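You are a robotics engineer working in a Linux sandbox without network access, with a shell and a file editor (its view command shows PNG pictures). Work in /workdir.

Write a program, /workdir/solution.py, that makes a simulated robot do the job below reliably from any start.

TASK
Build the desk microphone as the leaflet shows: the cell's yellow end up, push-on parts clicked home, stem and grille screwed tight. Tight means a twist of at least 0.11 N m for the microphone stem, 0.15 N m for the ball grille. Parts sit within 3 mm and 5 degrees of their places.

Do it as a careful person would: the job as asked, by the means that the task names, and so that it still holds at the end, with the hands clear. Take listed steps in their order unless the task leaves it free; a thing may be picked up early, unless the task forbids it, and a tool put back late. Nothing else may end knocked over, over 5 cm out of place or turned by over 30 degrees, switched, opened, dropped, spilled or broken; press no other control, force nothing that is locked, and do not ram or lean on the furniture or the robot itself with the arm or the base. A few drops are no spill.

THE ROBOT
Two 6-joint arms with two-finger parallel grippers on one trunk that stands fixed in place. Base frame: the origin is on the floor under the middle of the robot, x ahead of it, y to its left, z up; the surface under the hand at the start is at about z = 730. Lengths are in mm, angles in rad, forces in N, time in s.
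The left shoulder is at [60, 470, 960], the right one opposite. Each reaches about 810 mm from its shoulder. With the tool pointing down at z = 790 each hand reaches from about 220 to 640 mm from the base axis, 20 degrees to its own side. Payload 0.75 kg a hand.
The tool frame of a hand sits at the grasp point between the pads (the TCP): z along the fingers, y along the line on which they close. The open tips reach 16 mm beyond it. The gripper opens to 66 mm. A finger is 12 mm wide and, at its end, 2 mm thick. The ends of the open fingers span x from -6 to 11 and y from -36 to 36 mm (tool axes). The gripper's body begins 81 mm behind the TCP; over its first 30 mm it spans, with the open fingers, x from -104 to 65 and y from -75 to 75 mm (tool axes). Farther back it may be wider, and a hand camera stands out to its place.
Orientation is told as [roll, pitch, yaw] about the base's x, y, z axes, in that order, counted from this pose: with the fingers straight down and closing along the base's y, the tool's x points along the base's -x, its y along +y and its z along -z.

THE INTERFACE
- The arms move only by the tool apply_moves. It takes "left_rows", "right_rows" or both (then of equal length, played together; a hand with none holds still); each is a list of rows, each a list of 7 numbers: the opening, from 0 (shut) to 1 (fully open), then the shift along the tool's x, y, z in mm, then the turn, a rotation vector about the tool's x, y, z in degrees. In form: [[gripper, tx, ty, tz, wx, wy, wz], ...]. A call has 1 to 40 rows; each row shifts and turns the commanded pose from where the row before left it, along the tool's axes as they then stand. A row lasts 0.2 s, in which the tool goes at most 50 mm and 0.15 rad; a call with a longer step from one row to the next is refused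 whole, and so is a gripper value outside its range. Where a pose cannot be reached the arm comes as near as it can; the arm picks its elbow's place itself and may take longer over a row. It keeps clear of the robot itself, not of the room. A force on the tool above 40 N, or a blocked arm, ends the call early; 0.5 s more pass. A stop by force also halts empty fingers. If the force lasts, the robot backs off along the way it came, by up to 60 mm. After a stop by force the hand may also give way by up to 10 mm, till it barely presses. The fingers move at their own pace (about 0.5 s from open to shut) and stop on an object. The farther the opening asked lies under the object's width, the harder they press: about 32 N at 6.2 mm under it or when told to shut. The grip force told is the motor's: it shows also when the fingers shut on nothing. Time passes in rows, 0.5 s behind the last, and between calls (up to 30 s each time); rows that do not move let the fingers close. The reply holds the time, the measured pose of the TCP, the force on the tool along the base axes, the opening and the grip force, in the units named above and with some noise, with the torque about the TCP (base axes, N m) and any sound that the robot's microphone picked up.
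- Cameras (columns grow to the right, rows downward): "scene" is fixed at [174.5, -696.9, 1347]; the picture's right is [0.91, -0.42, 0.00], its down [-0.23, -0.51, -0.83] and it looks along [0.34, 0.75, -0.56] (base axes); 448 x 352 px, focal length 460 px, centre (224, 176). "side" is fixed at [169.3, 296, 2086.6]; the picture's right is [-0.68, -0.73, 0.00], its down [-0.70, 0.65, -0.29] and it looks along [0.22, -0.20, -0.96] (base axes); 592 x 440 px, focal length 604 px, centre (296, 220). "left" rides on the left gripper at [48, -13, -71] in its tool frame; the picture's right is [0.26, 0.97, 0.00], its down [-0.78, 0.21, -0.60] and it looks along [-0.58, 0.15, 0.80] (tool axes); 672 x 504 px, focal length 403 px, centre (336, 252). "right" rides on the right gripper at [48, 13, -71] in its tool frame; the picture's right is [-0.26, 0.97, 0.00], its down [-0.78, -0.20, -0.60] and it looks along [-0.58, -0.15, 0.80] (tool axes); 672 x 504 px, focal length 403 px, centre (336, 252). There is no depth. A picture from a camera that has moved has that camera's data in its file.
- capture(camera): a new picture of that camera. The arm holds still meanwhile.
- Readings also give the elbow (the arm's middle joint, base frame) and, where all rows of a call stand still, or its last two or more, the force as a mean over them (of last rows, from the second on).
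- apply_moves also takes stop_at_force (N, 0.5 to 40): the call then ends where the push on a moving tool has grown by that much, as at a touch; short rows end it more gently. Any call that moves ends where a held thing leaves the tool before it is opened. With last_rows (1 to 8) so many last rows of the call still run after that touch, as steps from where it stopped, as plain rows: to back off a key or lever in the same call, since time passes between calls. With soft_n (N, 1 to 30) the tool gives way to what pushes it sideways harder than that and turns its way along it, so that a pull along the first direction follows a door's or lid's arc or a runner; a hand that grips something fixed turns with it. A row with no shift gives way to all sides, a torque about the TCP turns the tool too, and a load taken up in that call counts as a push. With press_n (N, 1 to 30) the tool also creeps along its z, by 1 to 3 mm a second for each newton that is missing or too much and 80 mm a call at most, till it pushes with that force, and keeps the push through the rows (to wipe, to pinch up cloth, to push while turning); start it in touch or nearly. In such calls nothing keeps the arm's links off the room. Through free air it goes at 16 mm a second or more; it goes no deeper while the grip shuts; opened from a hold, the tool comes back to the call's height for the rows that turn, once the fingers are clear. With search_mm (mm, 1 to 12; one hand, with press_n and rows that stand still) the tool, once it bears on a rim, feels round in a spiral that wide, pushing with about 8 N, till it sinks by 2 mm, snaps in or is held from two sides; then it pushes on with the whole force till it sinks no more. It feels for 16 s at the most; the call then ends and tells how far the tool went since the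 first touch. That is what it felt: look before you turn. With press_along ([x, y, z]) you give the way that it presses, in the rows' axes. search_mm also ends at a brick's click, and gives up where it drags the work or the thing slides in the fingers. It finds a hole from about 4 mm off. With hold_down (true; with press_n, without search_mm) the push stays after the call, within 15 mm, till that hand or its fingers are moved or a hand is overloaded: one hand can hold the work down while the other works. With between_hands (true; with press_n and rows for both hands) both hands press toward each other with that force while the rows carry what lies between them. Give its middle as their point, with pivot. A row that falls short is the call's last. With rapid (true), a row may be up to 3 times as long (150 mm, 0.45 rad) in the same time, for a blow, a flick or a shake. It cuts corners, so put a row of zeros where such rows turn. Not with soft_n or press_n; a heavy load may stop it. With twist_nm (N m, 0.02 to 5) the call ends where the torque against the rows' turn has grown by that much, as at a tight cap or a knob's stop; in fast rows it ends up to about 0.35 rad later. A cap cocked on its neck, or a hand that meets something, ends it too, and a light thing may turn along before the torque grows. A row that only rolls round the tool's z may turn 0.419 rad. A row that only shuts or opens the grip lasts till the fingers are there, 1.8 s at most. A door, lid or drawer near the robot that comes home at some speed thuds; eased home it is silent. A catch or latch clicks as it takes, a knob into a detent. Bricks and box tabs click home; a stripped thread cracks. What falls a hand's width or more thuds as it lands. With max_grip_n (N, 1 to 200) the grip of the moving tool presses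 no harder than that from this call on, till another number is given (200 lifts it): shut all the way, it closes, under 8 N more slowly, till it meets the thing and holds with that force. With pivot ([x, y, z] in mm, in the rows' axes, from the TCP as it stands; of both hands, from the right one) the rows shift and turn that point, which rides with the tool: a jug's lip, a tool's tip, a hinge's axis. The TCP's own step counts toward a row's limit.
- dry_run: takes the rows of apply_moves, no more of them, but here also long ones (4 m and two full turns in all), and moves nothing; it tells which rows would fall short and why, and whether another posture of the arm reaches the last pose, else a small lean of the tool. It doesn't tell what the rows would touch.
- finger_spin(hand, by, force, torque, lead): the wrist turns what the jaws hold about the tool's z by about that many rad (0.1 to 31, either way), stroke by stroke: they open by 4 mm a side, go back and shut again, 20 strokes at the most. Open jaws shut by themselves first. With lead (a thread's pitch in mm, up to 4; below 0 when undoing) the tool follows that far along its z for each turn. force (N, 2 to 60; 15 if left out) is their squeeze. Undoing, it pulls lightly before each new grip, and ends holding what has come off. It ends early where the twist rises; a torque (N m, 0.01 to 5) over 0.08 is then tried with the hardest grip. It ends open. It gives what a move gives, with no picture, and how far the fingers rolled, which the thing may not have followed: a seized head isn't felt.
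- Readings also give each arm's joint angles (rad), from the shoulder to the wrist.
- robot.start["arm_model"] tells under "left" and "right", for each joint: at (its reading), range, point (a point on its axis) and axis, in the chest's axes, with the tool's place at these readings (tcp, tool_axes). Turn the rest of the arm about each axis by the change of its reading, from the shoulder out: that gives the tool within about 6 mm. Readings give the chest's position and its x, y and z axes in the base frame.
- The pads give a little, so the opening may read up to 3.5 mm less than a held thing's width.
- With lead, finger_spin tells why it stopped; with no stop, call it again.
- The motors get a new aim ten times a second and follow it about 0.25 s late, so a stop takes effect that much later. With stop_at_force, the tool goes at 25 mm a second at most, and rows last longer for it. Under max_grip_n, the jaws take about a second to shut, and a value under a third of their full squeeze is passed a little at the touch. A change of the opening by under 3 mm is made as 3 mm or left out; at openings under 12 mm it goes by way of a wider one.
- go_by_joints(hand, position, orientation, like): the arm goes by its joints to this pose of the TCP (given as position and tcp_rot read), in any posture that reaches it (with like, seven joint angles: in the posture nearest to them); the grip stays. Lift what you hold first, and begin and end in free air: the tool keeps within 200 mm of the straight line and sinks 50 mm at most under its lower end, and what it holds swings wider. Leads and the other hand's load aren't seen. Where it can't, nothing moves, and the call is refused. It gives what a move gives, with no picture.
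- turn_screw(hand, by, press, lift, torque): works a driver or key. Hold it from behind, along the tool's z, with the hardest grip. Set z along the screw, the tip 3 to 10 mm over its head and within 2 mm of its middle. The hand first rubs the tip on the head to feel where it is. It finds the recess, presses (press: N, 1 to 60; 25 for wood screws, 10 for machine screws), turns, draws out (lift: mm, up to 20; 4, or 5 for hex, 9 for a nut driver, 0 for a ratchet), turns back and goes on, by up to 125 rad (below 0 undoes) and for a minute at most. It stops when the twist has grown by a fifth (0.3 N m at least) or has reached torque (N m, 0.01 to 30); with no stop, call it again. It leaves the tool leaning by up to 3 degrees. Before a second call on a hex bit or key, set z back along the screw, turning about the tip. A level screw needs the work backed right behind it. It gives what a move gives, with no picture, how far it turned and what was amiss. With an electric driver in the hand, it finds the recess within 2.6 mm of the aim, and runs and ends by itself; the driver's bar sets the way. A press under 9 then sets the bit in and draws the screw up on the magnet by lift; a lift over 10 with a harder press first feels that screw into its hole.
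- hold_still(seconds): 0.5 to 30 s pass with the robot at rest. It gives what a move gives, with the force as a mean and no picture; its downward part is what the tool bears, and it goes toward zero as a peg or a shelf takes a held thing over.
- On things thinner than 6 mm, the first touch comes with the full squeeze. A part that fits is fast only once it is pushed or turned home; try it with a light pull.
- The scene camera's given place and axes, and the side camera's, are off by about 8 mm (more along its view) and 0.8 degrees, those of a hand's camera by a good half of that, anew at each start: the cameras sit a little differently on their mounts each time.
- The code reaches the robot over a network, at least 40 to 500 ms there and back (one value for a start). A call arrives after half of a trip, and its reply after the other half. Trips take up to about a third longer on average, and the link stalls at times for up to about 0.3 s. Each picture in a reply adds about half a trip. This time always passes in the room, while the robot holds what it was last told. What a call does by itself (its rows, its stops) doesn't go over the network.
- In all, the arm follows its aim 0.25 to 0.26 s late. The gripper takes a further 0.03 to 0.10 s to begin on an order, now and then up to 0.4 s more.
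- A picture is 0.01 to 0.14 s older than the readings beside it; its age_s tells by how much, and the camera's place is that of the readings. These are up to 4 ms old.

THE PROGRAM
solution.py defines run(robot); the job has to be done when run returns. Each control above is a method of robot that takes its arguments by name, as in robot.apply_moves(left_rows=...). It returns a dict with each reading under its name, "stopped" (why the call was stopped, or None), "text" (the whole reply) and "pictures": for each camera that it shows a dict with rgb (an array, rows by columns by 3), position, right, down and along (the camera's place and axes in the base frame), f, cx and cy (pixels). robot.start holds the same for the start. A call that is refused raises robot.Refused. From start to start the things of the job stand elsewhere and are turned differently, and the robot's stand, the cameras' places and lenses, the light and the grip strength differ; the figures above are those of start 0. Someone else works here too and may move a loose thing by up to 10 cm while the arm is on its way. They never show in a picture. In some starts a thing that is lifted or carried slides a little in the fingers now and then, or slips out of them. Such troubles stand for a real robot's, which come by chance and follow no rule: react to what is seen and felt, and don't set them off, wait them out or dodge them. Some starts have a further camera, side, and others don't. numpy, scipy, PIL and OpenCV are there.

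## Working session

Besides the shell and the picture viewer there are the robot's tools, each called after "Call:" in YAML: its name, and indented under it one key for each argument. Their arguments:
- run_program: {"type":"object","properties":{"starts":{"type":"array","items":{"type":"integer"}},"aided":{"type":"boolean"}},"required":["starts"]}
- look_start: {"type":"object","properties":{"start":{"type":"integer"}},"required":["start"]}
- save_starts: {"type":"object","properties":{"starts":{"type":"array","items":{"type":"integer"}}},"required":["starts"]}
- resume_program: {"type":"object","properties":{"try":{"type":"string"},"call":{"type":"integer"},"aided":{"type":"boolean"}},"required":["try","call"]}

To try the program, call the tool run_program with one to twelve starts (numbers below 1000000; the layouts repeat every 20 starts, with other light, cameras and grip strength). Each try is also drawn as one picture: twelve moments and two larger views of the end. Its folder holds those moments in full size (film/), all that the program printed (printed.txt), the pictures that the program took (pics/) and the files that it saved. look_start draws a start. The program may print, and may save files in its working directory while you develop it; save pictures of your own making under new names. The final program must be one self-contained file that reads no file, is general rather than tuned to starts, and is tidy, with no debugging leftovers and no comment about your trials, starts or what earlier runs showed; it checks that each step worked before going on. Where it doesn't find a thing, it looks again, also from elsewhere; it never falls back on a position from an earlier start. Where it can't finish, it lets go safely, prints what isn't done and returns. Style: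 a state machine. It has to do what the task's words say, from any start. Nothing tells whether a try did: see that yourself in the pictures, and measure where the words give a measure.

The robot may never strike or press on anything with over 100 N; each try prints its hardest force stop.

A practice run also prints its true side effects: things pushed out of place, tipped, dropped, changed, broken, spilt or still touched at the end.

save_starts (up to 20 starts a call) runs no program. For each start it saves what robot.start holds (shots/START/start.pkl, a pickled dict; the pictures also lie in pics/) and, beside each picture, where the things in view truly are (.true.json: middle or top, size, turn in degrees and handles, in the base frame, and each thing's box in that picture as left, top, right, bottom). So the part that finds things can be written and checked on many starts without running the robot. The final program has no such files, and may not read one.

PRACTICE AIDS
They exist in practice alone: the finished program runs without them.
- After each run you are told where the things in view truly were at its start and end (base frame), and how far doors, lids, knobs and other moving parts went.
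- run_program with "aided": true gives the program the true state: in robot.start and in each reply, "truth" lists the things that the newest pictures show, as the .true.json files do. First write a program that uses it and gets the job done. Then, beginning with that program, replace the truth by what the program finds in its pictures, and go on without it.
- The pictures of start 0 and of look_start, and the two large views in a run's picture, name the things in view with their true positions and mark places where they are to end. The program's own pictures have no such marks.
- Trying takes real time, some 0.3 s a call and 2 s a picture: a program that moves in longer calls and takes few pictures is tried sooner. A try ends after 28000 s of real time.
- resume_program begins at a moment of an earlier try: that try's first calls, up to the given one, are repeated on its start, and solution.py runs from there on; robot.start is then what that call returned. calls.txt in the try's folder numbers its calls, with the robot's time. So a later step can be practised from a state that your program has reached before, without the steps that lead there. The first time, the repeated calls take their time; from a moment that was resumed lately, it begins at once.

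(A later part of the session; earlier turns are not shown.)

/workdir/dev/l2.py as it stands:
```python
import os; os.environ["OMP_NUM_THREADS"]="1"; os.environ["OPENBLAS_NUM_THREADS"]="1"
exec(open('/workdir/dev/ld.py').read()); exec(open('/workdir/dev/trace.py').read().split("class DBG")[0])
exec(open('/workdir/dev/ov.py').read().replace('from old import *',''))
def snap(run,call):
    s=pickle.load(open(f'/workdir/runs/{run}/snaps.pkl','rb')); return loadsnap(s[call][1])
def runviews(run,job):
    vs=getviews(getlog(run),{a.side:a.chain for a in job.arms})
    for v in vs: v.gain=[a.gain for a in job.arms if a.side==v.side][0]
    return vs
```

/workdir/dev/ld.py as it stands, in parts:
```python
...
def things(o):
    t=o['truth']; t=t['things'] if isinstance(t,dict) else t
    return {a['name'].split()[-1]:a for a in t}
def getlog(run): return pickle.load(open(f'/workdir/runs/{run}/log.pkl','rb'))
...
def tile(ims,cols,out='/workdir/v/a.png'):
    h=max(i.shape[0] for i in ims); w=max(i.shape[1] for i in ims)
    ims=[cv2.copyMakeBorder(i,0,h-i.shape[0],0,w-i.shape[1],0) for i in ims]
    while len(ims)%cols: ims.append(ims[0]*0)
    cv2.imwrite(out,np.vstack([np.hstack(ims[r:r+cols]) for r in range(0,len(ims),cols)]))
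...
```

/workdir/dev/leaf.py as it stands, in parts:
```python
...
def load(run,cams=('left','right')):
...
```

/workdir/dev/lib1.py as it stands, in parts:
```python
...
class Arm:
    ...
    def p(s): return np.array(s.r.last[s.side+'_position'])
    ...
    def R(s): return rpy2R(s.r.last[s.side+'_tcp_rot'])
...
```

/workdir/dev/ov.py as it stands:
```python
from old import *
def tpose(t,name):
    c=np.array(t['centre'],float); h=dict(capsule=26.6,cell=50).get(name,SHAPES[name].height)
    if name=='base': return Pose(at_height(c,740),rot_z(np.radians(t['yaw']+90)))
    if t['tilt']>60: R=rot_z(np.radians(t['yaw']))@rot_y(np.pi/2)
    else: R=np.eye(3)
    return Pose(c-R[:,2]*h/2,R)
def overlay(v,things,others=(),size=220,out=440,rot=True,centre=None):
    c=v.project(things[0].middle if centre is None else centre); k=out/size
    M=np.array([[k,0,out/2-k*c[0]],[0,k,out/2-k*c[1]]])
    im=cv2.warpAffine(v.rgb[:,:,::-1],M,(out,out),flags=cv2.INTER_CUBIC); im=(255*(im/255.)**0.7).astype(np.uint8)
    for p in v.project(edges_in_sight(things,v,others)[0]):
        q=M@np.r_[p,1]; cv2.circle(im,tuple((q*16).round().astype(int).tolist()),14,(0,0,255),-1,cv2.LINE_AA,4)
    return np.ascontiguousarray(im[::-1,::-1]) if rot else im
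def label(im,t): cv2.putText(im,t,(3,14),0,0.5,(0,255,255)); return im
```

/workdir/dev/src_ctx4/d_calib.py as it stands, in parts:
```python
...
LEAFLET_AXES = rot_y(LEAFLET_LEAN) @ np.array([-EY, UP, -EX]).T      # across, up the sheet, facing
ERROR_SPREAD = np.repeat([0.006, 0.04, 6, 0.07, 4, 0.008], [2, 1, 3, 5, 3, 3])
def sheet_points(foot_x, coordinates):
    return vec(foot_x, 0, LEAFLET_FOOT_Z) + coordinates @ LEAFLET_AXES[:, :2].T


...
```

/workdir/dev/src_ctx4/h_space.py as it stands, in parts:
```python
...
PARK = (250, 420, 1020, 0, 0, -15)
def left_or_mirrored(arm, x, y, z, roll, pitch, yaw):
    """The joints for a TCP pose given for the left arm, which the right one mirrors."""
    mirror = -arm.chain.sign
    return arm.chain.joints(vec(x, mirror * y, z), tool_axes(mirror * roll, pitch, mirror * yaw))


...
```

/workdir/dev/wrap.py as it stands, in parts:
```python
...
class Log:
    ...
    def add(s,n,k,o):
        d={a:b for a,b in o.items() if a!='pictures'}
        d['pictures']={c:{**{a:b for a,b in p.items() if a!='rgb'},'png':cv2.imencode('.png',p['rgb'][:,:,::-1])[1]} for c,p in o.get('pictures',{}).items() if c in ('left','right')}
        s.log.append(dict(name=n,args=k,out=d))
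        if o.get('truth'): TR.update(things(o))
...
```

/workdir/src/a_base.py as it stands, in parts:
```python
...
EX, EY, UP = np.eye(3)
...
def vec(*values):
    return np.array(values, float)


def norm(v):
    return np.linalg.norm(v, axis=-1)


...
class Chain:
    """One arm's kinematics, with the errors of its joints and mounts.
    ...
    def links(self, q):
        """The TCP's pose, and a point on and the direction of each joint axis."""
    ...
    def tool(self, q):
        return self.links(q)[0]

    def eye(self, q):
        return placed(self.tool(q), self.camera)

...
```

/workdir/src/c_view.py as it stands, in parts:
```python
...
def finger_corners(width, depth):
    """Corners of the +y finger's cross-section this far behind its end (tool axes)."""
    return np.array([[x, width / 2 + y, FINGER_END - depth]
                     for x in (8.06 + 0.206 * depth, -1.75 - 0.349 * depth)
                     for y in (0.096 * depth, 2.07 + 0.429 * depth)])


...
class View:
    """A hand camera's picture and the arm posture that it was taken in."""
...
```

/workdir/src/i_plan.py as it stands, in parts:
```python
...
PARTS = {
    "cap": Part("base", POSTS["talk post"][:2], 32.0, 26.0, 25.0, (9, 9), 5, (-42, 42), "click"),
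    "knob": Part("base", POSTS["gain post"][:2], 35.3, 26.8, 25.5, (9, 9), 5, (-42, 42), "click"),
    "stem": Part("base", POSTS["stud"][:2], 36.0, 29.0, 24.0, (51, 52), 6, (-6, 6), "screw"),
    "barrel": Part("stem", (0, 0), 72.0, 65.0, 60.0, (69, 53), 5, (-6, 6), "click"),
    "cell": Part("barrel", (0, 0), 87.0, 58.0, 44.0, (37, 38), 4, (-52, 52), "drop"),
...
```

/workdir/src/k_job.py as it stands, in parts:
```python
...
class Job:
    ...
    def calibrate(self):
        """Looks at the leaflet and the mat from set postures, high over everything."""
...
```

```bash
cd /workdir; cat > /tmp/h3.py <<'E'
exec(open('/workdir/dev/l2.py').read())
D=pickle.load(open('/tmp/calviews.pkl','rb'))
ims=[]
for run,side in [('050_start117','right'),('043_start63','left'),('039_start41','right'),('042_start79','left'),('041_start46','right'),('041_start52','right')]:
    d=D[run]; vs=[v for v in d['views'] if v[0]==side]
    st=np.array([cv2.imdecode(v[3],1)[:,:,::-1] for v in vs]); im=np.median(st,0).astype(np.uint8)
    im=(255*(im/255.)**0.6).astype(np.uint8)
    cp,cR=d['chains'][side]; f,c=vs[0][4],vs[0][5]
    im=cv2.resize(im,None,fx=1,fy=1)
    for m in (1,-1):
        P=np.array([finger_corners(66,dd)*(1,m,1) for dd in (0,10,20,30,40)])
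        L=(P-cp)@cR; uv=L[...,:2]/L[...,2:]*f+c
        for k in range(4): cv2.polylines(im,[(uv[:,k]*16).astype(np.int32)],False,(0,0,255),1,cv2.LINE_AA,4)
    ims.append(label(np.ascontiguousarray(im),run+side))
tile(ims,2)
E
python /tmp/h3.py
```

```text
(no output)
```

View /workdir/v/a.png

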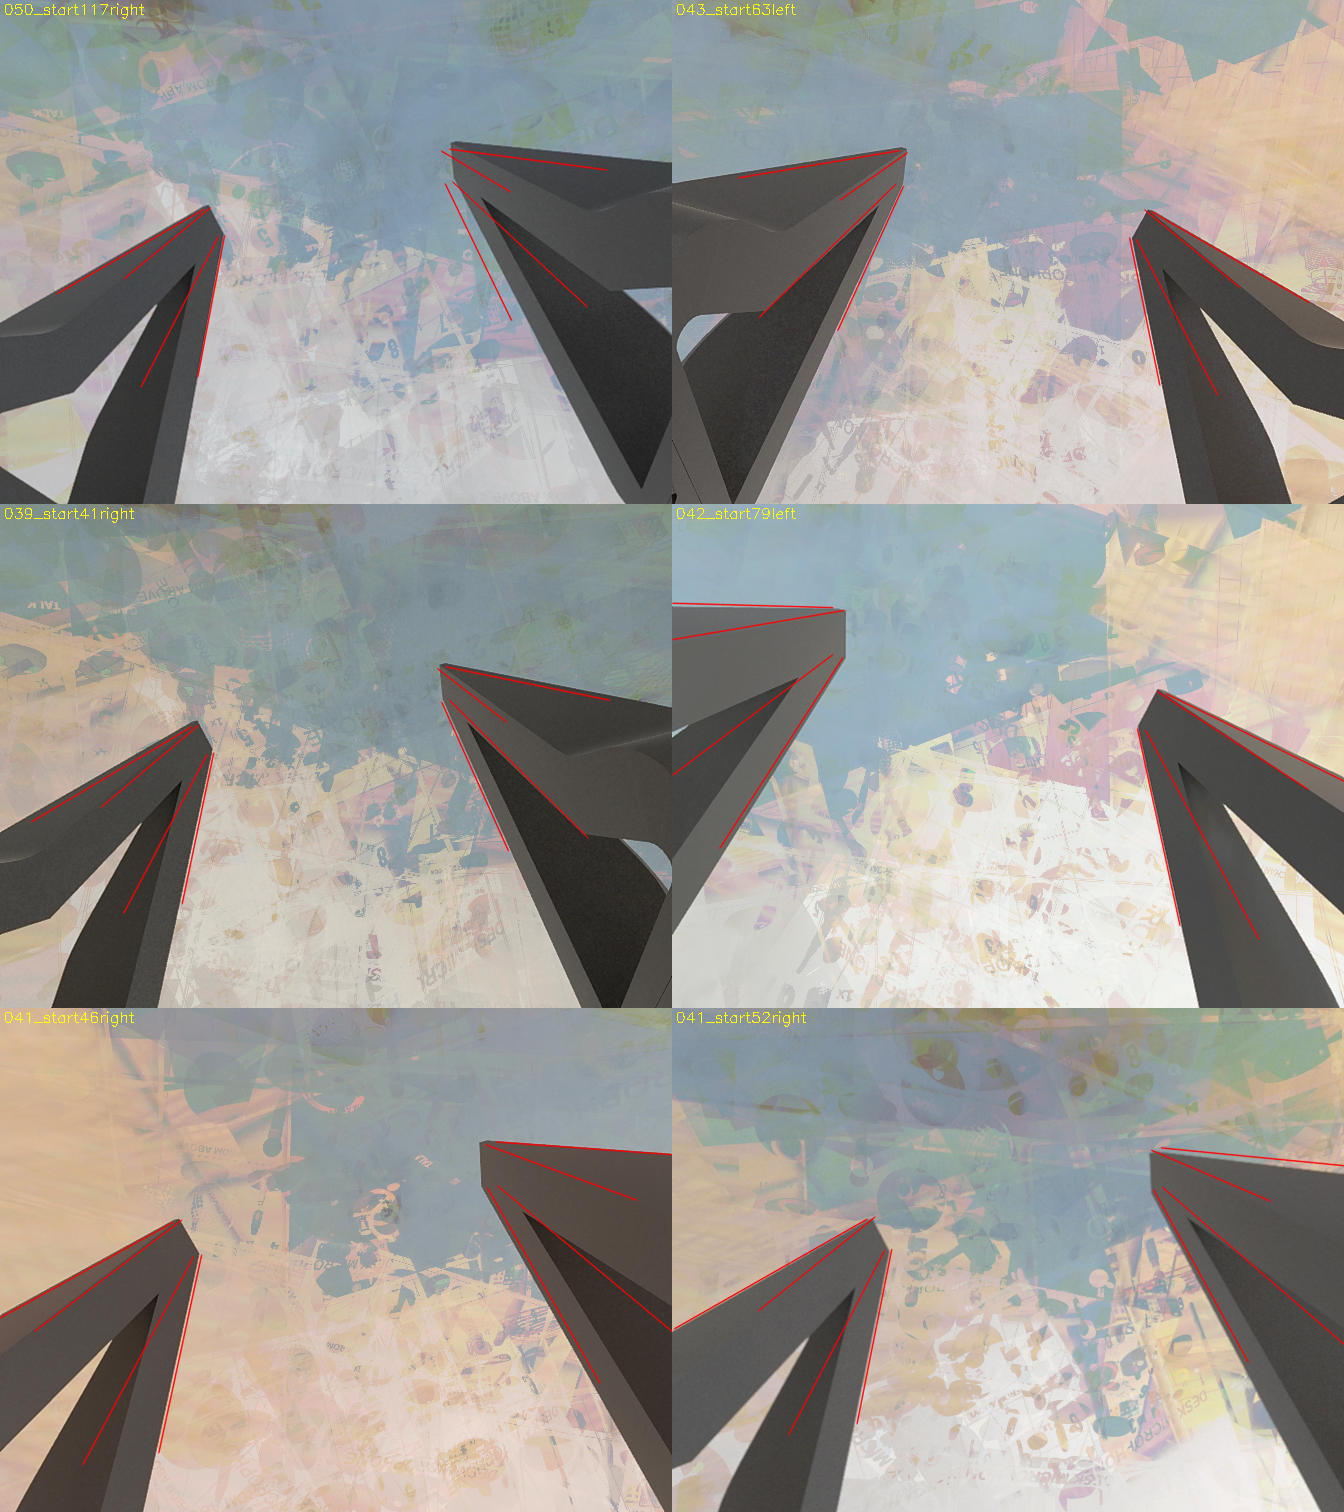

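```bash
cd /workdir; cat > /tmp/h4.py <<'E'
exec(open('/workdir/dev/l2.py').read())
D=pickle.load(open('/tmp/calviews.pkl','rb'))
seen=set(); out={}
for run,d in list(D.items())[::-1]:
    s=int(run.split('start')[1])
    if s in seen: continue
    seen.add(s)
    vs=[View(dict(rgb=cv2.imdecode(v[3],1)[:,:,::-1],f=v[4],cx=v[5][0]+.5,cy=v[5][1]+.5),Chain(v[0]),v[1],v[2],np.ones(3)) for v in d['views']]
    leaf=vs[:8]+vs[13:21]
    keep={}
    mm=match_marks
    def match_marks(*a):
        keep['m']=mm(*a); return keep['m']
    ls=least_squares
    def least_squares(*a,**k):
        r=ls(*a,**k); keep['x']=r.x; return r
    calibrate(leaf); match_marks=mm; least_squares=ls
    st={side:np.array([v.rgb for v in vs if v.side==side]) for side in('left','right')}
    out[run]=dict(marks=keep['m'],x=keep['x'],qs=[(v.side,v.q) for v in leaf],med={k:np.median(v,0).astype(np.uint8) for k,v in st.items()},medl={k:np.median(v[:8],0).astype(np.uint8) for k,v in st.items()})
    print(run,len(keep['m']),flush=True)
pickle.dump(out,open('/tmp/calmarks.pkl','wb'))
E
time python /tmp/h4.py 2>&1 | tail -3
```

```text
034_start6 5038
034_start3 5032
034_start0 4973
real	5m44.250s
user	6m0.780s
sys	0m32.863s
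```

```bash
cd /workdir; cat > /tmp/h5.py <<'E'
exec(open('/workdir/dev/l2.py').read())
M=pickle.load(open('/tmp/calmarks.pkl','rb'))
F0,C0=402.8,vec(335.5,251.5)
def solve(d,extra_sd,fingers=None):
    marks=d['marks']; first,second=marks[:,:2].T.astype(int); cam=np.array([s=='right' for s,q in d['qs']])*1
    sd=np.array(extra_sd)
    def chains(x): return {"left": Chain("left", x[:17] * ERROR_SPREAD), "right": Chain("right", x[17:34] * ERROR_SPREAD)}
    def und(uv,e):
        n=(uv-C0-e[...,2:4])/(F0*(1+e[...,:1])); return n*(1+e[...,1:2]*(n*n).sum(-1,keepdims=True))
    def misfit(x):
        arms=chains(x); E=x[35:].reshape(2,4)*sd
        places,axes=map(np.array,zip(*[arms[s].eye(q) for s,q in d['qs']]))
        dirs=np.c_[und(marks[:,2:4],E[cam[first]]),np.ones(len(marks))]
        rays=np.einsum("nij,nj->ni",axes[first],dirs)
        height=(places[first]-sheet_points(x[34],np.zeros(2)))@LEAFLET_AXES[:,2]
        pts=places[first]-rays*(height/(rays@LEAFLET_AXES[:,2]))[:,None]
        local=np.einsum("nij,ni->nj",axes[second],pts-places[second])
        return (local[:,:2]/local[:,2:]-und(marks[:,4:],E[cam[second]]))*F0
    x=np.r_[d['x'],np.zeros(8)]; scale=0.5
    for _ in range(2):
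        w=0.5/np.sqrt(1+(norm(misfit(x))/scale)**2)[:,None]/scale
        x=least_squares(lambda x:np.r_[(misfit(x)*w).ravel(),x[:34],x[35:]],x,method='lm',max_nfev=3*len(x)).x
    return x,np.median(norm(misfit(x))),np.median(norm(misfit(np.r_[d['x'],np.zeros(8)])))
if __name__=='__main__':
  for run in list(M)[:14]:
    d=M[run]; sd=[0.02,0.02,3,3]
    x,r,r0=solve(d,sd)
    sh=lambda x:[(x[o+11:o+14]*4@Chain(s).camera.R)[2].round(1) for o,s in((0,'left'),(17,'right'))]
    print(run,f'{r0:.3f} {r:.3f}',sh(d['x']),sh(x),(x[35:].reshape(2,4)*sd*[100,100,1,1]).ravel(),flush=True)
E
time python /tmp/h5.py 2>&1 | sed 's/np.float64//g'
```

```text
050_start119 0.352 0.337 [(7.7), (-2.8)] [(6.4), (-2.2)] [ 0.3 -0.1 -0.3 -0.5 -0.1  0.1 -0.6  0.1]
050_start117 0.573 0.513 [(-3.1), (-16.2)] [(-3.0), (-21.3)] [-0.   0.   0.2 -0.4  1.2 -0.2 -1.1  1.4]
046_start66 0.280 0.277 [(-1.4), (-5.7)] [(-2.2), (-6.1)] [ 0.2 -0.1  0.4  0.1  0.1  0.  -0.2 -0.3]
046_start62 0.313 0.296 [(-2.3), (2.2)] [(-2.6), (2.1)] [ 0.1 -0.1 -0.5  0.  -0.  -0.  -0.9  0.5]
046_start105 0.591 0.495 [(1.0), (5.8)] [(1.4), (5.4)] [-0.1  0.1  1.5  1.2  0.1  0.2 -3.7  1.5]
043_start79 0.283 0.279 [(12.0), (-5.3)] [(11.6), (-5.5)] [ 0.1  0.   0.2  0.2  0.  -0.1 -0.2  0.3]
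043_start74 0.349 0.333 [(-0.5), (5.0)] [(-2.1), (5.0)] [ 0.4 -0.2  0.3  0.4 -0.  -0.1 -0.3 -0.6]
043_start63 0.376 0.366 [(-13.3), (1.8)] [(-13.8), (1.0)] [ 0.1  0.2  1.  -0.2  0.2 -0.  -0.5  0.2]
043_start48 0.308 0.303 [(3.0), (1.9)] [(3.2), (1.4)] [-0.1 -0.   0.7  0.3  0.2 -0.   0.5  0.1]
042_start47 0.272 0.269 [(-2.7), (-0.4)] [(-2.3), (-0.5)] [-0.1  0.1  0.4  0.1 -0.  -0.1  0.2 -0.1]
042_start44 0.356 0.327 [(-8.2), (0.5)] [(-8.4), (1.1)] [ 0.  -0.1  0.3  1.6 -0.2  0.  -0.1 -0.3]
041_start59 0.345 0.330 [(-0.0), (3.0)] [(-0.7), (2.9)] [ 0.2  0.1  0.6  0.3  0.  -0.1  0.6 -0.2]
041_start52 0.367 0.318 [(1.6), (1.2)] [(2.1), (-2.3)] [-0.1 -0.  -0.4  0.   0.7 -0.2 -0.9  1.2]
041_start46 0.281 0.243 [(6.7), (9.8)] [(6.4), (9.9)] [ 0.1 -0.1  0.6  0.  -0.   0.2 -1.5  0.8]
real	0m11.559s
user	0m11.007s
sys	0m0.460s
```

```bash
cd /workdir; cat > /tmp/h6.py <<'E'
exec(open('/workdir/dev/l2.py').read())
M=pickle.load(open('/tmp/calmarks.pkl','rb'))
F0,C0=402.8,vec(335.5,251.5)
def solve(d,sd):
    marks=d['marks'][::2]; first,second=marks[:,:2].T.astype(int)
    def chains(x): return {"left": Chain("left", x[:17] * ERROR_SPREAD), "right": Chain("right", x[17:34] * ERROR_SPREAD)}
    dirs=np.c_[(marks[:,2:4]-C0)/F0,np.ones(len(marks))]
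    def misfit(x):
        arms=chains(x); E=x[35:].reshape(16,6)*sd
        places,axes=map(np.array,zip(*[arms[s].eye(q+e) for (s,q),e in zip(d['qs'],E)]))
        rays=np.einsum("nij,nj->ni",axes[first],dirs)
        height=(places[first]-sheet_points(x[34],np.zeros(2)))@LEAFLET_AXES[:,2]
        pts=places[first]-rays*(height/(rays@LEAFLET_AXES[:,2]))[:,None]
        local=np.einsum("nij,ni->nj",axes[second],pts-places[second])
        return local[:,:2]/local[:,2:]*F0+C0-marks[:,4:]
    x=np.r_[d['x'],np.zeros(96)]; scale=0.5
    for _ in range(2):
        w=0.5/np.sqrt(1+(norm(misfit(x))/scale)**2)[:,None]/scale
        x=least_squares(lambda x:np.r_[(misfit(x)*w).ravel(),x[:34],x[35:]],x,method='lm',max_nfev=3*len(x)).x
    return x,np.median(norm(misfit(x))),np.median(norm(misfit(np.r_[d['x'],np.zeros(96)])))
for run in ['050_start117','046_start105','041_start52','043_start79']:
    d=M[run]; sd=0.002
    x,r,r0=solve(d,sd)
    sh=lambda x:[(x[o+11:o+14]*4@Chain(s).camera.R).round(1) for o,s in((0,'left'),(17,'right'))]
    print(run,f'{r0:.3f} {r:.3f}',sh(d['x']),sh(x),flush=True)
    E=x[35:].reshape(16,6)*sd*1e3; print(np.c_[E[:8],np.full(8,np.nan),E[8:]].round(1))
    print((x[:34].reshape(2,17)*ERROR_SPREAD*np.repeat([1e3,1,1e3,1,1e3],[3,3,5,3,3])).round(0))
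Q=np.array([q for s,q in d['qs']][:8]); print(Q); print(np.diff(Q,axis=0))
E
time python /tmp/h6.py 2>&1 | sed 's/np.float64//g;s/array//g'
```

```text
050_start117 0.573 0.302 [([-1.3, -4.2, -3.1]), ([  1.8,   2.8, -16.2])] [([-1.5, -4.4, -2.8]), ([ -0.2,   0.7, -12.9])]
[[ 0.5  0.1  0.1 -0.2  0.1 -0.2  nan  0.5  2.1 -1.5 -0.9 -2.1 -0.9]
 [ 0.  -0.3 -0.3  0.2  0.3  0.1  nan  1.4  3.5 -3.3  1.   1.   1. ]
 [-0.  -0.4  0.5 -0.1 -0.4 -0.1  nan -1.   2.2 -1.7 -0.2 -0.5  0.1]
 [-0.3 -0.   0.2 -0.2  0.4 -0.   nan -5.2 -2.8 -1.5 -0.5 -1.   1. ]
 [-0.3  0.4 -0.4  0.1  0.   0.1  nan  0.3 -0.9  2.5  1.9  2.1 -0.1]
 [ 0.1 -0.3  0.2  0.1 -0.1  0.2  nan  1.7 -0.8  1.4  0.5 -0.8  0.4]
 [ 0.1  0.2 -0.2  0.  -0.1 -0.   nan  2.  -3.2  4.3 -0.4  2.3 -0.8]
 [-0.   0.2  0.1  0.2 -0.2 -0.1  nan  0.2 -0.  -0.3 -1.4 -1.1 -0.4]]
[[  1.   2.   1.  -1.   1.  -1.  -1.  -5.   8. -12. -58.   5.  -3.   0.   1.  -1.   1.]
 [ -0.  -2.   4.   1.  -1.   1.   2.  -0.   5.   5.  28.   7.   2. -11.  -5.   5.   0.]]
046_start105 0.599 0.254 [([2.6, 1.6, 1. ]), ([-6.8, -0.8,  5.8])] [([1.8, 1.5, 0.7]), ([-4.2, -1.3,  5.6])]
[[ 0.4 -0.1 -0.4  0.1 -0.1 -0.1  nan  0.9 -0.7 -0.8  0.5  0.4 -0.4]
 [ 0.2  0.   0.2 -0.2  0.  -0.2  nan  0.8 -0.3 -0.1  0.2  0.9  0. ]
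 [-0.1  0.8 -0.1 -0.2 -0.4 -0.1  nan -1.2  0.8 -0.3 -1.2 -0.7 -0.4]
 [-0.5  0.2  0.2  0.2  0.   0.3  nan -0.7  0.4 -0.2  0.1 -1.   1.1]
 [-0.4 -0.3  0.2 -0.3  0.2 -0.1  nan  0.1 -0.8  0.5 -0.3 -0.  -0.1]
 [-0.2  0.5 -0.6 -0.2 -0.1 -0.4  nan -0.2  0.6 -0.2 -0.3  0.4 -0.5]
 [ 0.7 -0.3  0.5  0.4 -0.3  0.2  nan  0.4  0.5  0.7  0.2 -0.7 -0.1]
 [-0.  -0.7 -0.1  0.2  0.6  0.3  nan  0.  -0.5  0.2  0.5  0.8  0.4]]
[[   1.    2.   19.   -4.   -1.    3.    5.  -12.   73.   -7.   38.   -1.    2.   -0.   -8.    9.   -1.]
 [  -1.   -7.   36.    4.    1.   -3.    4.    6. -123.   28.  -48.   -1.   -5.    5.   -4.   -1.    0.]]
041_start52 0.360 0.233 [([0.3, 0.2, 1.6]), ([-1.6, -0.6,  1.2])] [([1. , 0.2, 1.9]), ([-0.8, -1.7,  0.7])]
[[-0.1  0.1  0.1 -0.   0.1  0.   nan  0.3 -0.4 -0.3  0.3  0.   0.2]
 [-0.   0.1 -0.   0.  -0.2 -0.   nan  0.2 -0.1  0.  -0.   0.4 -0.1]
 [ 0.3  0.2 -0.3  0.1  0.2 -0.   nan -0.1 -0.1  0.1 -0.5 -0.3 -0.4]
 [-0.1 -0.3 -0.1 -0.5  0.  -0.1  nan -0.3  0.3  0.3 -0.1 -0.   0.2]
 [-0.3 -0.1  0.1  0.8 -0.3  0.5  nan -0.   0.1 -0.2  0.  -0.3 -0. ]
 [ 0.  -0.1  0.   0.1  0.1 -0.   nan -0.1  0.1  0.2  0.2 -0.1  0.1]
 [-0.   0.1  0.3 -0.   0.  -0.1  nan  0.3  0.2 -0.2 -0.4 -0.  -0.4]
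 [ 0.2 -0.  -0.1 -0.5  0.  -0.3  nan -0.3 -0.2 -0.1  0.5  0.3  0.4]]
[[ -2.   2.   5.   7.   1.  -1.  -4.   1.   5.  22. -17.  -1.   1.   1.   8.  -7.   0.]
 [ -1.   1.  -7.  -7.  -1.   1.   0.  -5.  36. -45. -15.   1.  -1.   2.   1.   1.  -0.]]
043_start79 0.281 0.218 [([ 2.4,  3.4, 12. ]), ([ 0.1,  6.5, -5.3])] [([ 2.6,  3.4, 11.2]), ([ 0.2,  5.8, -4.7])]
[[ 0.3 -0.3 -0.7  0.3  0.2  0.   nan -0.  -0.1  0.4 -0.3 -0.  -0. ]
 [ 0.  -0.2  0.1 -0.1 -0.1 -0.2  nan -0.2 -0.2 -0.1 -0.1 -0.2 -0.2]
 [ 0.1 -0.2  0.6 -0.4 -0.3 -0.2  nan -0.   0.6 -0.9  0.6  0.1  0.3]
 [ 0.2  0.2 -0.   1.1 -0.5  0.7  nan -0.6  0.1  0.4 -1.2  0.6  0. ]
 [-0.4  0.6 -0.  -0.4  0.6  0.1  nan  0.7 -0.4  0.4  0.7 -0.5 -0.1]
 [-0.6  0.6  0.  -0.  -0.4 -0.2  nan  0.   0.2 -0.5 -0.2 -0.1 -0.4]
 [ 0.2  0.3  0.  -0.2 -0.1 -0.3  nan  0.1 -0.5  0.2  0.4 -0.1  0.4]
 [ 0.2 -1.  -0.  -0.4  0.7  0.1  nan  0.   0.3  0.2  0.2  0.3 -0.1]]
[[  3.  -8. -17.  -2.  -1.  -1.   9.   3. -64.  12.  13.  -8.   5.   7.  10.   1.  -1.]
 [ -1.   9.  -0.   2.   1.   1.  -8.  -5.  15.  28.  26.  -2.  -0.  -7.   4.  -0.   0.]]
[[ 0.2 -0.5  2.3  0.9  0.7 -0.8]
 [ 0.5 -0.2  2.7  1.2  0.4 -1.1]
 [ 0.8  0.4  1.8  0.5  0.4 -0.6]
 [ 0.7  0.6  0.9  0.6  1.6  0.3]
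 [ 1.   0.   2.  -0.8  1.   0.1]
 [ 1.2 -0.   2.4 -1.   0.6  1.3]
 [ 1.2 -0.3  2.5 -1.2  0.5  1.3]
 [ 1.2  0.4  1.3 -0.9  1.3  1.6]]
[[ 0.3  0.2  0.4  0.3 -0.3 -0.2]
 [ 0.3  0.6 -0.8 -0.7  0.   0.5]
 [-0.1  0.2 -0.9  0.1  1.2  0.9]
 [ 0.4 -0.5  1.1 -1.4 -0.6 -0.1]
 [ 0.2 -0.1  0.4 -0.2 -0.4  1.2]
 [-0.  -0.3  0.  -0.2 -0.2 -0. ]
 [-0.   0.8 -1.2  0.3  0.8  0.4]]
real	0m6.209s
user	0m5.947s
sys	0m0.215s
```

```bash
cd /workdir; cat > /tmp/h7.py <<'E'
exec(open('/workdir/dev/l2.py').read())
M=pickle.load(open('/tmp/calmarks.pkl','rb'))
F0,C0=402.8,vec(335.5,251.5)
def loads(s,q):
    ch=Chain(s); tool,pts,axes=ch.links(q); sh,_,el,wr=pts[:4]
    ms=((0.8,sh+0.65*(el-sh)),(1.1,(el+wr)/2),(1.1,wr+tool.R[:,2]*75+tool.R[:,0]*0))
    first=[0,0,1,2,2,2]
    return np.array([9.81e-3*axes[j]@np.cross(-UP,sum(m*(c-pts[j]) for m,c in ms[first[j]:]))*-1 for j in range(6)])
def solve(d,feat,sd):
    marks=d['marks'][::2]; first,second=marks[:,:2].T.astype(int)
    def chains(x): return {"left": Chain("left", x[:17] * ERROR_SPREAD), "right": Chain("right", x[17:34] * ERROR_SPREAD)}
    dirs=np.c_[(marks[:,2:4]-C0)/F0,np.ones(len(marks))]
    n=feat.shape[1]
    def misfit(x):
        arms=chains(x); K=x[35:].reshape(2,n,6)*sd
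        E=np.array([(feat[i]*K[i//8]).sum(0) for i in range(16)])
        places,axes=map(np.array,zip(*[arms[s].eye(q+e) for (s,q),e in zip(d['qs'],E)]))
        rays=np.einsum("nij,nj->ni",axes[first],dirs)
        height=(places[first]-sheet_points(x[34],np.zeros(2)))@LEAFLET_AXES[:,2]
        pts=places[first]-rays*(height/(rays@LEAFLET_AXES[:,2]))[:,None]
        local=np.einsum("nij,ni->nj",axes[second],pts-places[second])
        return local[:,:2]/local[:,2:]*F0+C0-marks[:,4:]
    x=np.r_[d['x'],np.zeros(12*n)]; scale=0.5
    for _ in range(3):
        w=0.5/np.sqrt(1+(norm(misfit(x))/scale)**2)[:,None]/scale
        x=least_squares(lambda x:np.r_[(misfit(x)*w).ravel(),x[:34],x[35:]],x,method='lm',max_nfev=3*len(x)).x
    return x,np.median(norm(misfit(x))),np.median(norm(misfit(np.r_[d['x'],np.zeros(12*n)])))
for run in ['050_start117','046_start105','041_start52']:
    d=M[run]; Q=np.array([q for s,q in d['qs']]); L=np.array([loads(*a) for a in d['qs']])
    park=Chain('left'); 
    dQ=np.array([Q[i]-(Q[i-1] if i%8 else left_or_mirrored(type('A',(),dict(read=Chain('left'),chain=Chain('left'),side='left'))(),*PARK)) for i in range(16)])
    for nm,feat in dict(gain=(Q-Q.mean(0))[:,None],sag=(L/[1,5,5,.5,.5,1])[:,None],dirn=np.sign(dQ)[:,None],gsign=np.tanh(L/0.1)[:,None],sin=np.stack([np.sin(Q),np.cos(Q)],1)).items():
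        sd=0.01; x,r,r0=solve(d,feat,sd)
        sh=lambda x:[(x[o+11:o+14]*4@Chain(s).camera.R).round(1) for o,s in((0,'left'),(17,'right'))]
        print(run,nm,f'{r0:.3f} {r:.3f}',sh(x),(x[35:]*sd*1e3).round(0),flush=True)
E
time python /tmp/h7.py 2>&1 | sed 's/np.float64//g;s/array//g'; grep -n "def left_or_mirrored" -A8 src/*.py
```

```text
050_start117 gain 0.573 0.467 [([-1.5, -4.2, -2.8]), ([  0.4,  -0.1, -15.6])] [ 1.  1. -0. -1. -1. -1.  2. -0.  8. -3.  3. -2.]
050_start117 sag 0.573 0.487 [([-1.5, -4.3, -2.6]), ([  0.1,  -0.9, -17.1])] [ 0.  1.  1.  1.  1.  0.  0. -7. -7.  0. -2.  0.]
050_start117 dirn 0.573 0.482 [([-1.3, -4.2, -2.6]), ([  1.2,   3.2, -15.5])] [-0. -1. -1.  1. -1. -0.  2.  1.  0. -0. -2. -1.]
050_start117 gsign 0.573 0.506 [([-1.3, -4.2, -3.1]), ([  1.2,   2.5, -16.3])] [ 0. -0. -0.  0. -0.  0.  0.  0. -0.  1. -0.  0.]
050_start117 sin 0.573 0.433 [([-1.4, -4.3, -2.9]), ([  0.4,  -1.3, -13.6])] [  0.  -0.  -0.  -1.   2.  -2.   2.  -1.   2.  -2.   2.  -1. -13.  -9.  -7.  -0.   0.   4. -22.  18.   0.  -2.   6.   4.]
046_start105 gain 0.599 0.414 [([2.6, 0.7, 0.4]), ([-5.7, -3.1,  4.2])] [ 4.  5.  5.  1.  3.  1. -1.  5.  7. -0.  5.  2.]
046_start105 sag 0.599 0.501 [([2.5, 0.7, 0.3]), ([-6.3, -1.7,  4.5])] [ 0. -2. -2. -1. -1.  0.  0. -0. -5. -1. -3.  0.]
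046_start105 dirn 0.599 0.431 [([2.4, 1.8, 0.8]), ([-6.3, -1. ,  5.6])] [ 1.  0. -0.  0.  0.  0.  1. -0. -0.  0. -0.  1.]
046_start105 gsign 0.599 0.544 [([2.5, 1.7, 0.9]), ([-7.1, -1.3,  6. ])] [ 0.  0. -0. -0. -0.  0.  0.  0.  0.  1. -0.  0.]
046_start105 sin 0.599 0.335 [([ 2.2,  0.8, -0.1]), ([-5.3, -3.2,  3.8])] [  1.   5.  -1.   2.   2.   4.  -3.  -7.  -9.  -1.  -6.   3.  -3.   2.  -2.   0.  -3.   5.   0.  -5.  -9.  -1. -11.   4.]
041_start52 gain 0.360 0.266 [([0.7, 0.2, 2.5]), ([-1. , -1.4,  1.5])] [ 3. -0.  0. -1. -2. -1. -1.  2.  1. -1.  0. -1.]
041_start52 sag 0.360 0.284 [([ 0.6, -0.3,  1.9]), ([-1.5, -1.3,  1.3])] [ 0. -1.  1.  0.  1.  0.  0.  1. -3.  1. -0.  0.]
041_start52 dirn 0.360 0.293 [([ 1.2, -0.1,  1.1]), ([-0.9, -0.9,  1.9])] [ 0.  0.  1. -0.  1. -0.  1.  0. -1.  1. -1.  1.]
041_start52 gsign 0.360 0.327 [([ 0.4, -0.1,  1.9]), ([-2. , -1.1,  1.6])] [ 0. -0.  0.  1.  0.  0.  0.  0. -0.  1. -0.  0.]
041_start52 sin 0.360 0.240 [([0.6, 0.4, 2. ]), ([-1.3, -2.2,  1.4])] [ 4. -0. -0. -0.  3. -1.  3. -2. -1. -0.  3.  2. -3.  1. -0. -2. -3. -1.  2. -2. -2. -3. -3. -1.]
src/h_space.py:9:def left_or_mirrored(arm, x, y, z, roll, pitch, yaw):
src/h_space.py-10-    """The joints for a TCP pose given for the left arm, which the right one mirrors."""
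src/h_space.py-11-    mirror = -arm.chain.sign
src/h_space.py-12-    return arm.chain.joints(vec(x, mirror * y, z), tool_axes(mirror * roll, pitch, mirror * yaw))
src/h_space.py-13-
src/h_space.py-14-
src/h_space.py-15-def segment_distance(points, a, b):
src/h_space.py-16-    share = np.sum((points - a) * (b - a), -1) / (norm(b - a) ** 2 + 1e-9)
src/h_space.py-17-    return norm(points - a - np.clip(share, 0, 1)[..., None] * (b - a))
real	0m12.289s
user	0m11.871s
sys	0m0.386s
```

```bash
cd /workdir; cat > /tmp/h8.py <<'E'
exec(open('/workdir/dev/l2.py').read())
M=pickle.load(open('/tmp/calmarks.pkl','rb'))
F0,C0=402.8,vec(335.5,251.5)
def solve(d,sd,prior):
    marks=d['marks'][::2]; first,second=marks[:,:2].T.astype(int)
    def chains(x): return {"left": Chain("left", x[:17] * ERROR_SPREAD), "right": Chain("right", x[17:34] * ERROR_SPREAD)}
    dirs=np.c_[(marks[:,2:4]-C0)/F0,np.ones(len(marks))]
    def misfit(x):
        arms=chains(x); E=x[35:].reshape(16,6)*sd
        places,axes=map(np.array,zip(*[arms[s].eye(q) for (s,q) in d['qs']]))
        places=places+E[:,:3]; axes=Rotation.from_rotvec(E[:,3:]).as_matrix()@axes
        rays=np.einsum("nij,nj->ni",axes[first],dirs)
        height=(places[first]-sheet_points(x[34],np.zeros(2)))@LEAFLET_AXES[:,2]
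        pts=places[first]-rays*(height/(rays@LEAFLET_AXES[:,2]))[:,None]
        local=np.einsum("nij,ni->nj",axes[second],pts-places[second])
        return local[:,:2]/local[:,2:]*F0+C0-marks[:,4:]
    x=np.r_[d['x'],np.zeros(96)]; scale=0.5
    r=norm(misfit(x)); T=np.full((16,16),np.nan)
    for a in range(16):
        for b in range(16):
            m=(first==a)&(second==b)
            if m.any(): T[a,b]=T[b,a]=np.median(r[m])
    print(T.round(1))
    for _ in range(6):
        w=0.5/np.sqrt(1+(norm(misfit(x))/scale)**2)[:,None]/scale
        pw=np.repeat(1/np.sqrt(1+prior*norm(x[35:].reshape(16,6))**2),6)
        x=least_squares(lambda x:np.r_[(misfit(x)*w).ravel(),x[:34],x[35:]*pw],x,method='lm',max_nfev=3*len(x)).x
    return x,np.median(norm(misfit(x))),np.median(r)
for run in ['050_start117','046_start105']:
    d=M[run]; sd=np.repeat([0.3,0.001],3)
    x,r,r0=solve(d,sd,0.3)
    sh=lambda x:[(x[o+11:o+14]*4@Chain(s).camera.R).round(1) for o,s in((0,'left'),(17,'right'))]
    print(run,f'{r0:.3f} {r:.3f}',sh(d['x']),sh(x),flush=True)
    E=x[35:].reshape(16,6)*sd*np.repeat([1,1e3],3); print(np.c_[E[:8],np.full(8,np.nan),E[8:]].round(1))
E
time python /tmp/h8.py 2>&1 | sed 's/np.float64//g;s/array//g'
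```

```text
[[  nan   0.2   0.4   0.4   0.3   0.3   0.3   0.5   1.4   1.7   nan   1.2   0.4   0.6   0.4   0.5]
 [  0.2   nan   0.3   0.4   0.2   0.2   0.3   0.5   0.9   1.6   1.9   0.8   0.5   0.5   0.3   0.5]
 [  0.4   0.3   nan   0.3   0.3   0.2   0.2   0.8   1.5   2.2   nan   0.7   0.4   0.3   0.4   0.5]
 [  0.4   0.4   0.3   nan   0.2   0.1   0.2   0.4   2.7   1.9   nan   0.9   0.5   0.5   0.5   0.5]
 [  0.3   0.2   0.3   0.2   nan   0.2   0.2   0.3   1.5   2.2   2.    0.9   0.5   0.4   0.4   0.3]
 [  0.3   0.2   0.2   0.1   0.2   nan   0.2   0.3   0.9   1.7   2.5   1.1   0.3   0.3   0.3   0.3]
 [  0.3   0.3   0.2   0.2   0.2   0.2   nan   0.4   1.1   2.    1.6   0.6   0.4   0.3   0.4   0.4]
 [  0.5   0.5   0.8   0.4   0.3   0.3   0.4   nan   1.4   1.6   1.8   1.    0.3   0.5   0.5   0.6]
 [  1.4   0.9   1.5   2.7   1.5   0.9   1.1   1.4   nan   3.3   nan   1.4   1.9   1.2   1.9   2.1]
 [  1.7   1.6   2.2   1.9   2.2   1.7   2.    1.6   3.3   nan   1.6   1.7   2.3   2.    1.4   2.9]
 [  nan   1.9   nan   nan   2.    2.5   1.6   1.8   nan   1.6   nan   2.1   1.3   1.3   1.3   nan]
 [  1.2   0.8   0.7   0.9   0.9   1.1   0.6   1.    1.4   1.7   2.1   nan   1.    1.    1.1 315.8]
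 [  0.4   0.5   0.4   0.5   0.5   0.3   0.4   0.3   1.9   2.3   1.3   1.    nan   0.4   0.3   0.6]
 [  0.6   0.5   0.3   0.5   0.4   0.3   0.3   0.5   1.2   2.    1.3   1.    0.4   nan   0.4   0.3]
 [  0.4   0.3   0.4   0.5   0.4   0.3   0.4   0.5   1.9   1.4   1.3   1.1   0.3   0.4   nan   0.4]
 [  0.5   0.5   0.5   0.5   0.3   0.3   0.4   0.6   2.1   2.9   nan 315.8   0.6   0.3   0.4   nan]]
050_start117 0.573 0.242 [([-1.3, -4.2, -3.1]), ([  1.8,   2.8, -16.2])] [([-1.4, -4.4, -3. ]), ([ -0.3,   1.3, -14.7])]
[[-0.  -0.1 -0.1  0.1  0.2 -0.3  nan  4.1  1.9 -0.6 -1.5  0.2  0.3]
 [ 0.  -0.   0.1 -0.3 -0.1  0.1  nan  3.9  2.9 -1.8  0.5  1.2  0.5]
 [-0.   0.   0.1 -0.1 -0.5  0.2  nan  2.7  2.8 -0.9 -0.9  2.2  0.1]
 [ 0.   0.1 -0.   0.2  0.1  0.1  nan  1.1 -1.1  0.6 -0.7 -2.3 -2.6]
 [ 0.1 -0.  -0.  -0.  -0.1  0.2  nan -0.1 -0.1 -0.  -0.5  0.4 -0.3]
 [-0.   0.  -0.  -0.1 -0.   0.   nan -0.1 -0.   0.   0.1 -0.2  0.2]
 [-0.  -0.   0.   0.   0.  -0.4  nan -0.6 -0.7 -0.  -1.2 -0.2 -0.8]
 [ 0.   0.  -0.1  0.2  0.3 -0.1  nan -0.1  0.1  0.1  0.2 -0.2  0. ]]
[[nan 0.5 0.8 0.9 0.4 0.3 0.6 0.5 0.6 1.  0.4 0.6 0.8 0.4 0.7 0.9]
 [0.5 nan 0.3 0.5 0.4 0.2 0.3 0.6 1.  0.8 0.3 0.5 0.8 0.3 0.4 0.8]
 [0.8 0.3 nan 0.4 0.5 0.2 0.3 0.5 0.8 1.  nan 0.8 0.3 0.3 0.7 0.3]
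 [0.9 0.5 0.4 nan 0.3 0.2 0.4 0.4 0.9 1.  nan 0.5 0.4 0.2 0.9 0.4]
 [0.4 0.4 0.5 0.3 nan 0.4 0.5 0.5 0.6 0.8 0.4 0.6 0.3 0.3 0.7 0.6]
 [0.3 0.2 0.2 0.2 0.4 nan 0.4 0.5 0.8 0.9 0.4 0.5 0.7 0.3 0.5 0.6]
 [0.6 0.3 0.3 0.4 0.5 0.4 nan 0.6 1.1 0.8 0.4 0.7 0.7 0.4 0.4 0.6]
 [0.5 0.6 0.5 0.4 0.5 0.5 0.6 nan 0.9 0.6 0.3 0.6 0.5 0.2 0.5 1.2]
 [0.6 1.  0.8 0.9 0.6 0.8 1.1 0.9 nan 1.1 1.6 1.5 1.1 0.9 1.4 1. ]
 [1.  0.8 1.  1.  0.8 0.9 0.8 0.6 1.1 nan 1.4 1.8 1.1 0.8 0.9 1.7]
 [0.4 0.3 nan nan 0.4 0.4 0.4 0.3 1.6 1.4 nan 0.3 0.6 0.2 0.5 nan]
 [0.6 0.5 0.8 0.5 0.6 0.5 0.7 0.6 1.5 1.8 0.3 nan 0.5 0.3 0.7 nan]
 [0.8 0.8 0.3 0.4 0.3 0.7 0.7 0.5 1.1 1.1 0.6 0.5 nan 0.4 0.9 2.4]
 [0.4 0.3 0.3 0.2 0.3 0.3 0.4 0.2 0.9 0.8 0.2 0.3 0.4 nan 0.6 0.6]
 [0.7 0.4 0.7 0.9 0.7 0.5 0.4 0.5 1.4 0.9 0.5 0.7 0.9 0.6 nan 1. ]
 [0.9 0.8 0.3 0.4 0.6 0.6 0.6 1.2 1.  1.7 nan nan 2.4 0.6 1.  nan]]
046_start105 0.599 0.256 [([2.6, 1.6, 1. ]), ([-6.8, -0.8,  5.8])] [([1.8, 1.4, 0.7]), ([-4.2, -1.2,  5.3])]
[[ 0.1 -0.1  0.1 -0.4 -0.5  0.   nan  0.1  0.2  0.3  1.1 -1.   1.2]
 [-0.1 -0.  -0.   0.2  0.1 -0.4  nan -0.2  0.3  0.   0.7  0.7  1.5]
 [ 0.1 -0.  -0.1  0.3  0.1  0.2  nan  0.2 -0.  -0.  -0.6 -0.7 -0.6]
 [ 0.1  0.   0.  -0.1 -0.1  0.1  nan  0.1  0.  -0.1  0.1 -0.  -0.9]
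 [ 0.   0.1  0.   0.1 -0.2 -0.   nan -0.1 -0.1  0.1  0.5 -0.7  0.7]
 [ 0.1 -0.1  0.   0.4  0.1 -0.3  nan  0.   0.  -0.  -0.8  0.   0.2]
 [-0.2  0.1 -0.1 -0.2  0.6 -0.2  nan -0.1 -0.  -0.2 -0.4  1.2  0.7]
 [-0.1  0.1  0.1 -0.  -0.   0.7  nan -0.1 -0.2 -0.1  0.5  0.4 -1.2]]
real	0m8.990s
user	0m8.653s
sys	0m0.287s
```

```bash
cd /workdir; cat > /tmp/h9.py <<'E'
exec(open('/workdir/dev/l2.py').read())
log=getlog('050_start117')
print(log[0]['out'].keys())
for i,e in enumerate(log[:62]):
    o=e['out']
    if e['name']=='capture':
        T=things(o); print(i,'cap',list(o['pictures']),[ (k,T[k]['centre'],T[k].get('yaw')) for k in T if k not in PARTS and k!='base'], [p.get('age_s') for p in o['pictures'].values()])
    elif 'right_position' in o: print(i,e['name'],o['clock'],o.get('chest position'),o['right_position'],o['right_ft_force'],o.get('heard'),o.get('stopped'))
E
python /tmp/h9.py
```

```text
dict_keys(['stopped', 'text', 'clock', 'left_position', 'left_tcp_rot', 'left_ft_force', 'left_wrist_torque', 'left_width', 'left_grasp_force', 'left_joint angles', 'left_elbow', 'right_position', 'right_tcp_rot', 'right_ft_force', 'right_wrist_torque', 'right_width', 'right_grasp_force', 'right_joint angles', 'right_elbow', 'chest position', 'chest axes', 'truth', 'arm_model', 'pictures'])
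0 start 0.0 [0.1, -0.0, 960.0] [319.8, -149.7, 1063.5] [-0.3, 0.7, -0.4] None None
1 apply_moves 0.9 [0.1, -0.0, 960.0] [320.4, -148.8, 1063.4] [1.2, 0.7, 1.4] None None
2 go_by_joints 1.7 [0.1, -0.0, 960.0] [320.3, -149.0, 1063.4] [-0.2, -0.5, 0.3] None None
3 apply_moves 4.8 [0.1, -0.0, 960.0] [320.2, -148.9, 1063.4] [-0.3, -0.5, -1.2] None None
4 apply_moves 5.6 [0.1, -0.0, 960.0] [320.2, -149.0, 1063.4] [-0.2, -0.5, 0.2] None None
5 go_by_joints 6.4 [0.1, -0.0, 960.0] [320.4, -150.1, 1063.6] [-2.0, -1.3, -1.3] None None
6 apply_moves 9.5 [0.1, -0.0, 960.0] [249.8, -419.2, 1019.4] [1.5, 1.5, 1.5] None None
7 apply_moves 12.8 [0.1, -0.0, 960.0] [249.5, -419.7, 1019.1] [1.7, 1.9, 0.9] None None
8 cap ['left'] [] [0.043]
9 apply_moves 15.4 [0.1, -0.0, 960.0] [249.5, -420.0, 1019.0] [0.8, 2.4, 1.0] None None
10 cap ['left'] [('board', [478.0, -100.0, 750.0], -90.0)] [0.046]
11 apply_moves 18.0 [0.1, -0.0, 960.0] [249.3, -420.1, 1018.8] [1.2, 1.8, 0.3] None None
12 cap ['left'] [('board', [478.0, -100.0, 750.0], -90.0), ('leaflet', [642.0, -100.0, 873.0], -90.0)] [0.039]
13 apply_moves 21.3 [0.1, -0.0, 960.0] [249.1, -420.2, 1018.6] [1.6, 1.9, 0.2] None None
14 cap ['left'] [('board', [478.0, -100.0, 750.0], -90.0), ('leaflet', [642.0, -100.0, 873.0], -90.0)] [0.043]
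15 apply_moves 25.7 [0.1, -0.0, 960.0] [249.0, -420.3, 1018.4] [1.0, 0.7, 0.0] None None
16 cap ['left'] [('board', [478.0, -100.0, 750.0], -90.0), ('leaflet', [642.0, -100.0, 873.0], -90.0)] [0.04]
17 apply_moves 28.3 [0.1, -0.0, 960.0] [248.9, -420.3, 1018.3] [1.5, 1.2, 0.4] None None
18 cap ['left'] [('board', [478.0, -100.0, 750.0], -90.0)] [0.043]
19 apply_moves 30.3 [0.1, -0.0, 960.0] [248.9, -420.4, 1018.2] [1.0, 0.4, 0.8] None None
20 cap ['left'] [('board', [478.0, -100.0, 750.0], -90.0)] [0.054]
21 apply_moves 33.4 [0.1, -0.0, 960.0] [248.8, -420.5, 1018.2] [1.2, 0.7, 0.3] None None
22 cap ['left'] [('board', [478.0, -100.0, 750.0], -90.0), ('leaflet', [642.0, -100.0, 873.0], -90.0)] [0.048]
23 apply_moves 37.2 [0.1, -0.0, 960.0] [248.7, -420.5, 1018.1] [0.9, 0.1, -0.5] None None
24 cap ['left'] [('board', [478.0, -100.0, 750.0], -90.0), ('leaflet', [642.0, -100.0, 873.0], -90.0)] [0.054]
25 apply_moves 41.0 [0.1, -0.0, 960.0] [248.7, -420.6, 1018.1] [0.8, 0.9, 0.0] None None
26 cap ['left'] [] [0.026]
27 apply_moves 44.0 [0.1, -0.0, 960.0] [248.6, -420.6, 1018.1] [0.5, 0.5, -0.4] None None
28 cap ['left'] [('board', [478.0, -100.0, 750.0], -90.0)] [0.053]
29 apply_moves 46.7 [0.1, -0.0, 960.0] [248.6, -420.6, 1018.1] [0.2, 0.5, -0.6] None None
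30 cap ['left'] [] [0.036]
31 apply_moves 48.7 [0.1, -0.0, 960.0] [248.6, -420.6, 1018.1] [-0.7, -0.1, -0.9] None None
32 cap ['left'] [] [0.037]
33 apply_moves 50.7 [0.1, -0.0, 960.0] [248.7, -420.6, 1018.2] [-0.5, 0.1, -1.1] None None
34 apply_moves 53.9 [0.1, -0.0, 960.0] [380.1, -320.5, 1059.5] [-0.7, 0.9, 3.6] None None
35 cap ['right'] [('board', [478.0, -100.0, 750.0], -90.0), ('leaflet', [642.0, -100.0, 873.0], -90.0)] [0.033]
36 apply_moves 56.6 [0.1, -0.0, 960.0] [279.1, -270.0, 880.9] [1.5, -0.9, 0.8] None None
37 cap ['right'] [('board', [478.0, -100.0, 750.0], -90.0), ('leaflet', [642.0, -100.0, 873.0], -90.0)] [0.023]
38 apply_moves 59.2 [0.1, -0.0, 960.0] [400.3, -80.7, 879.5] [-4.0, -4.3, 1.0] None None
39 cap ['right'] [('board', [478.0, -100.0, 750.0], -90.0), ('leaflet', [642.0, -100.0, 873.0], -90.0)] [0.022]
40 apply_moves 62.5 [0.1, -0.0, 960.0] [400.7, -59.9, 1037.3] [-8.4, -6.2, -2.1] None None
41 cap ['right'] [('board', [478.0, -100.0, 750.0], -90.0), ('leaflet', [642.0, -100.0, 873.0], -90.0)] [0.037]
42 apply_moves 66.9 [0.1, -0.0, 960.0] [360.5, -218.8, 960.5] [2.5, 3.6, -1.0] None None
43 cap ['right'] [('board', [478.0, -100.0, 750.0], -90.0), ('leaflet', [642.0, -100.0, 873.0], -90.0)] [0.044]
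44 apply_moves 69.5 [0.1, -0.0, 960.0] [268.7, -220.3, 869.7] [1.5, 1.9, -1.4] None None
45 cap ['right'] [('board', [478.0, -100.0, 750.0], -90.0), ('leaflet', [642.0, -100.0, 873.0], -90.0)] [0.047]
46 apply_moves 71.6 [0.1, -0.0, 960.0] [268.0, -179.5, 979.3] [-0.1, 1.7, -2.9] None None
47 cap ['right'] [('board', [478.0, -100.0, 750.0], -90.0), ('leaflet', [642.0, -100.0, 873.0], -90.0)] [0.048]
48 apply_moves 74.6 [0.1, -0.0, 960.0] [398.4, -50.5, 1036.2] [-3.1, -6.0, -0.6] None None
49 cap ['right'] [('board', [478.0, -100.0, 750.0], -90.0), ('leaflet', [642.0, -100.0, 873.0], -90.0)] [0.029]
50 apply_moves 78.4 [0.1, -0.0, 960.0] [311.1, -60.8, 1029.9] [-6.3, -7.6, -2.1] None None
51 cap ['right'] [('board', [478.0, -100.0, 750.0], -90.0), ('leaflet', [642.0, -100.0, 873.0], -90.0)] [0.024]
52 apply_moves 82.2 [0.1, -0.0, 960.0] [351.8, -231.0, 1061.7] [5.2, 5.1, 1.4] None None
53 cap ['right'] [('board', [478.0, -100.0, 750.0], -90.0), ('leaflet', [642.0, -100.0, 873.0], -90.0)] [0.053]
54 apply_moves 85.3 [0.1, -0.0, 960.0] [318.8, -180.2, 1049.8] [-4.2, -3.9, -2.2] None None
55 cap ['right'] [('board', [478.0, -100.0, 750.0], -90.0), ('leaflet', [642.0, -100.0, 873.0], -90.0)] [0.047]
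56 apply_moves 87.9 [0.1, -0.0, 960.0] [323.4, -390.1, 1043.4] [4.6, 2.5, 1.9] None None
57 cap ['right'] [] [0.05]
58 apply_moves 89.9 [0.1, -0.0, 960.0] [300.1, -500.4, 1030.5] [4.8, 0.3, 1.6] None None
59 cap ['right'] [] [0.041]
60 apply_moves 92.0 [0.1, -0.0, 960.0] [250.0, -418.6, 1022.4] [2.4, 0.0, 1.4] None None
61 apply_moves 122.8 [0.1, -0.0, 960.0] [248.6, -418.2, 1021.2] [1.1, 0.2, 0.3] None None
```

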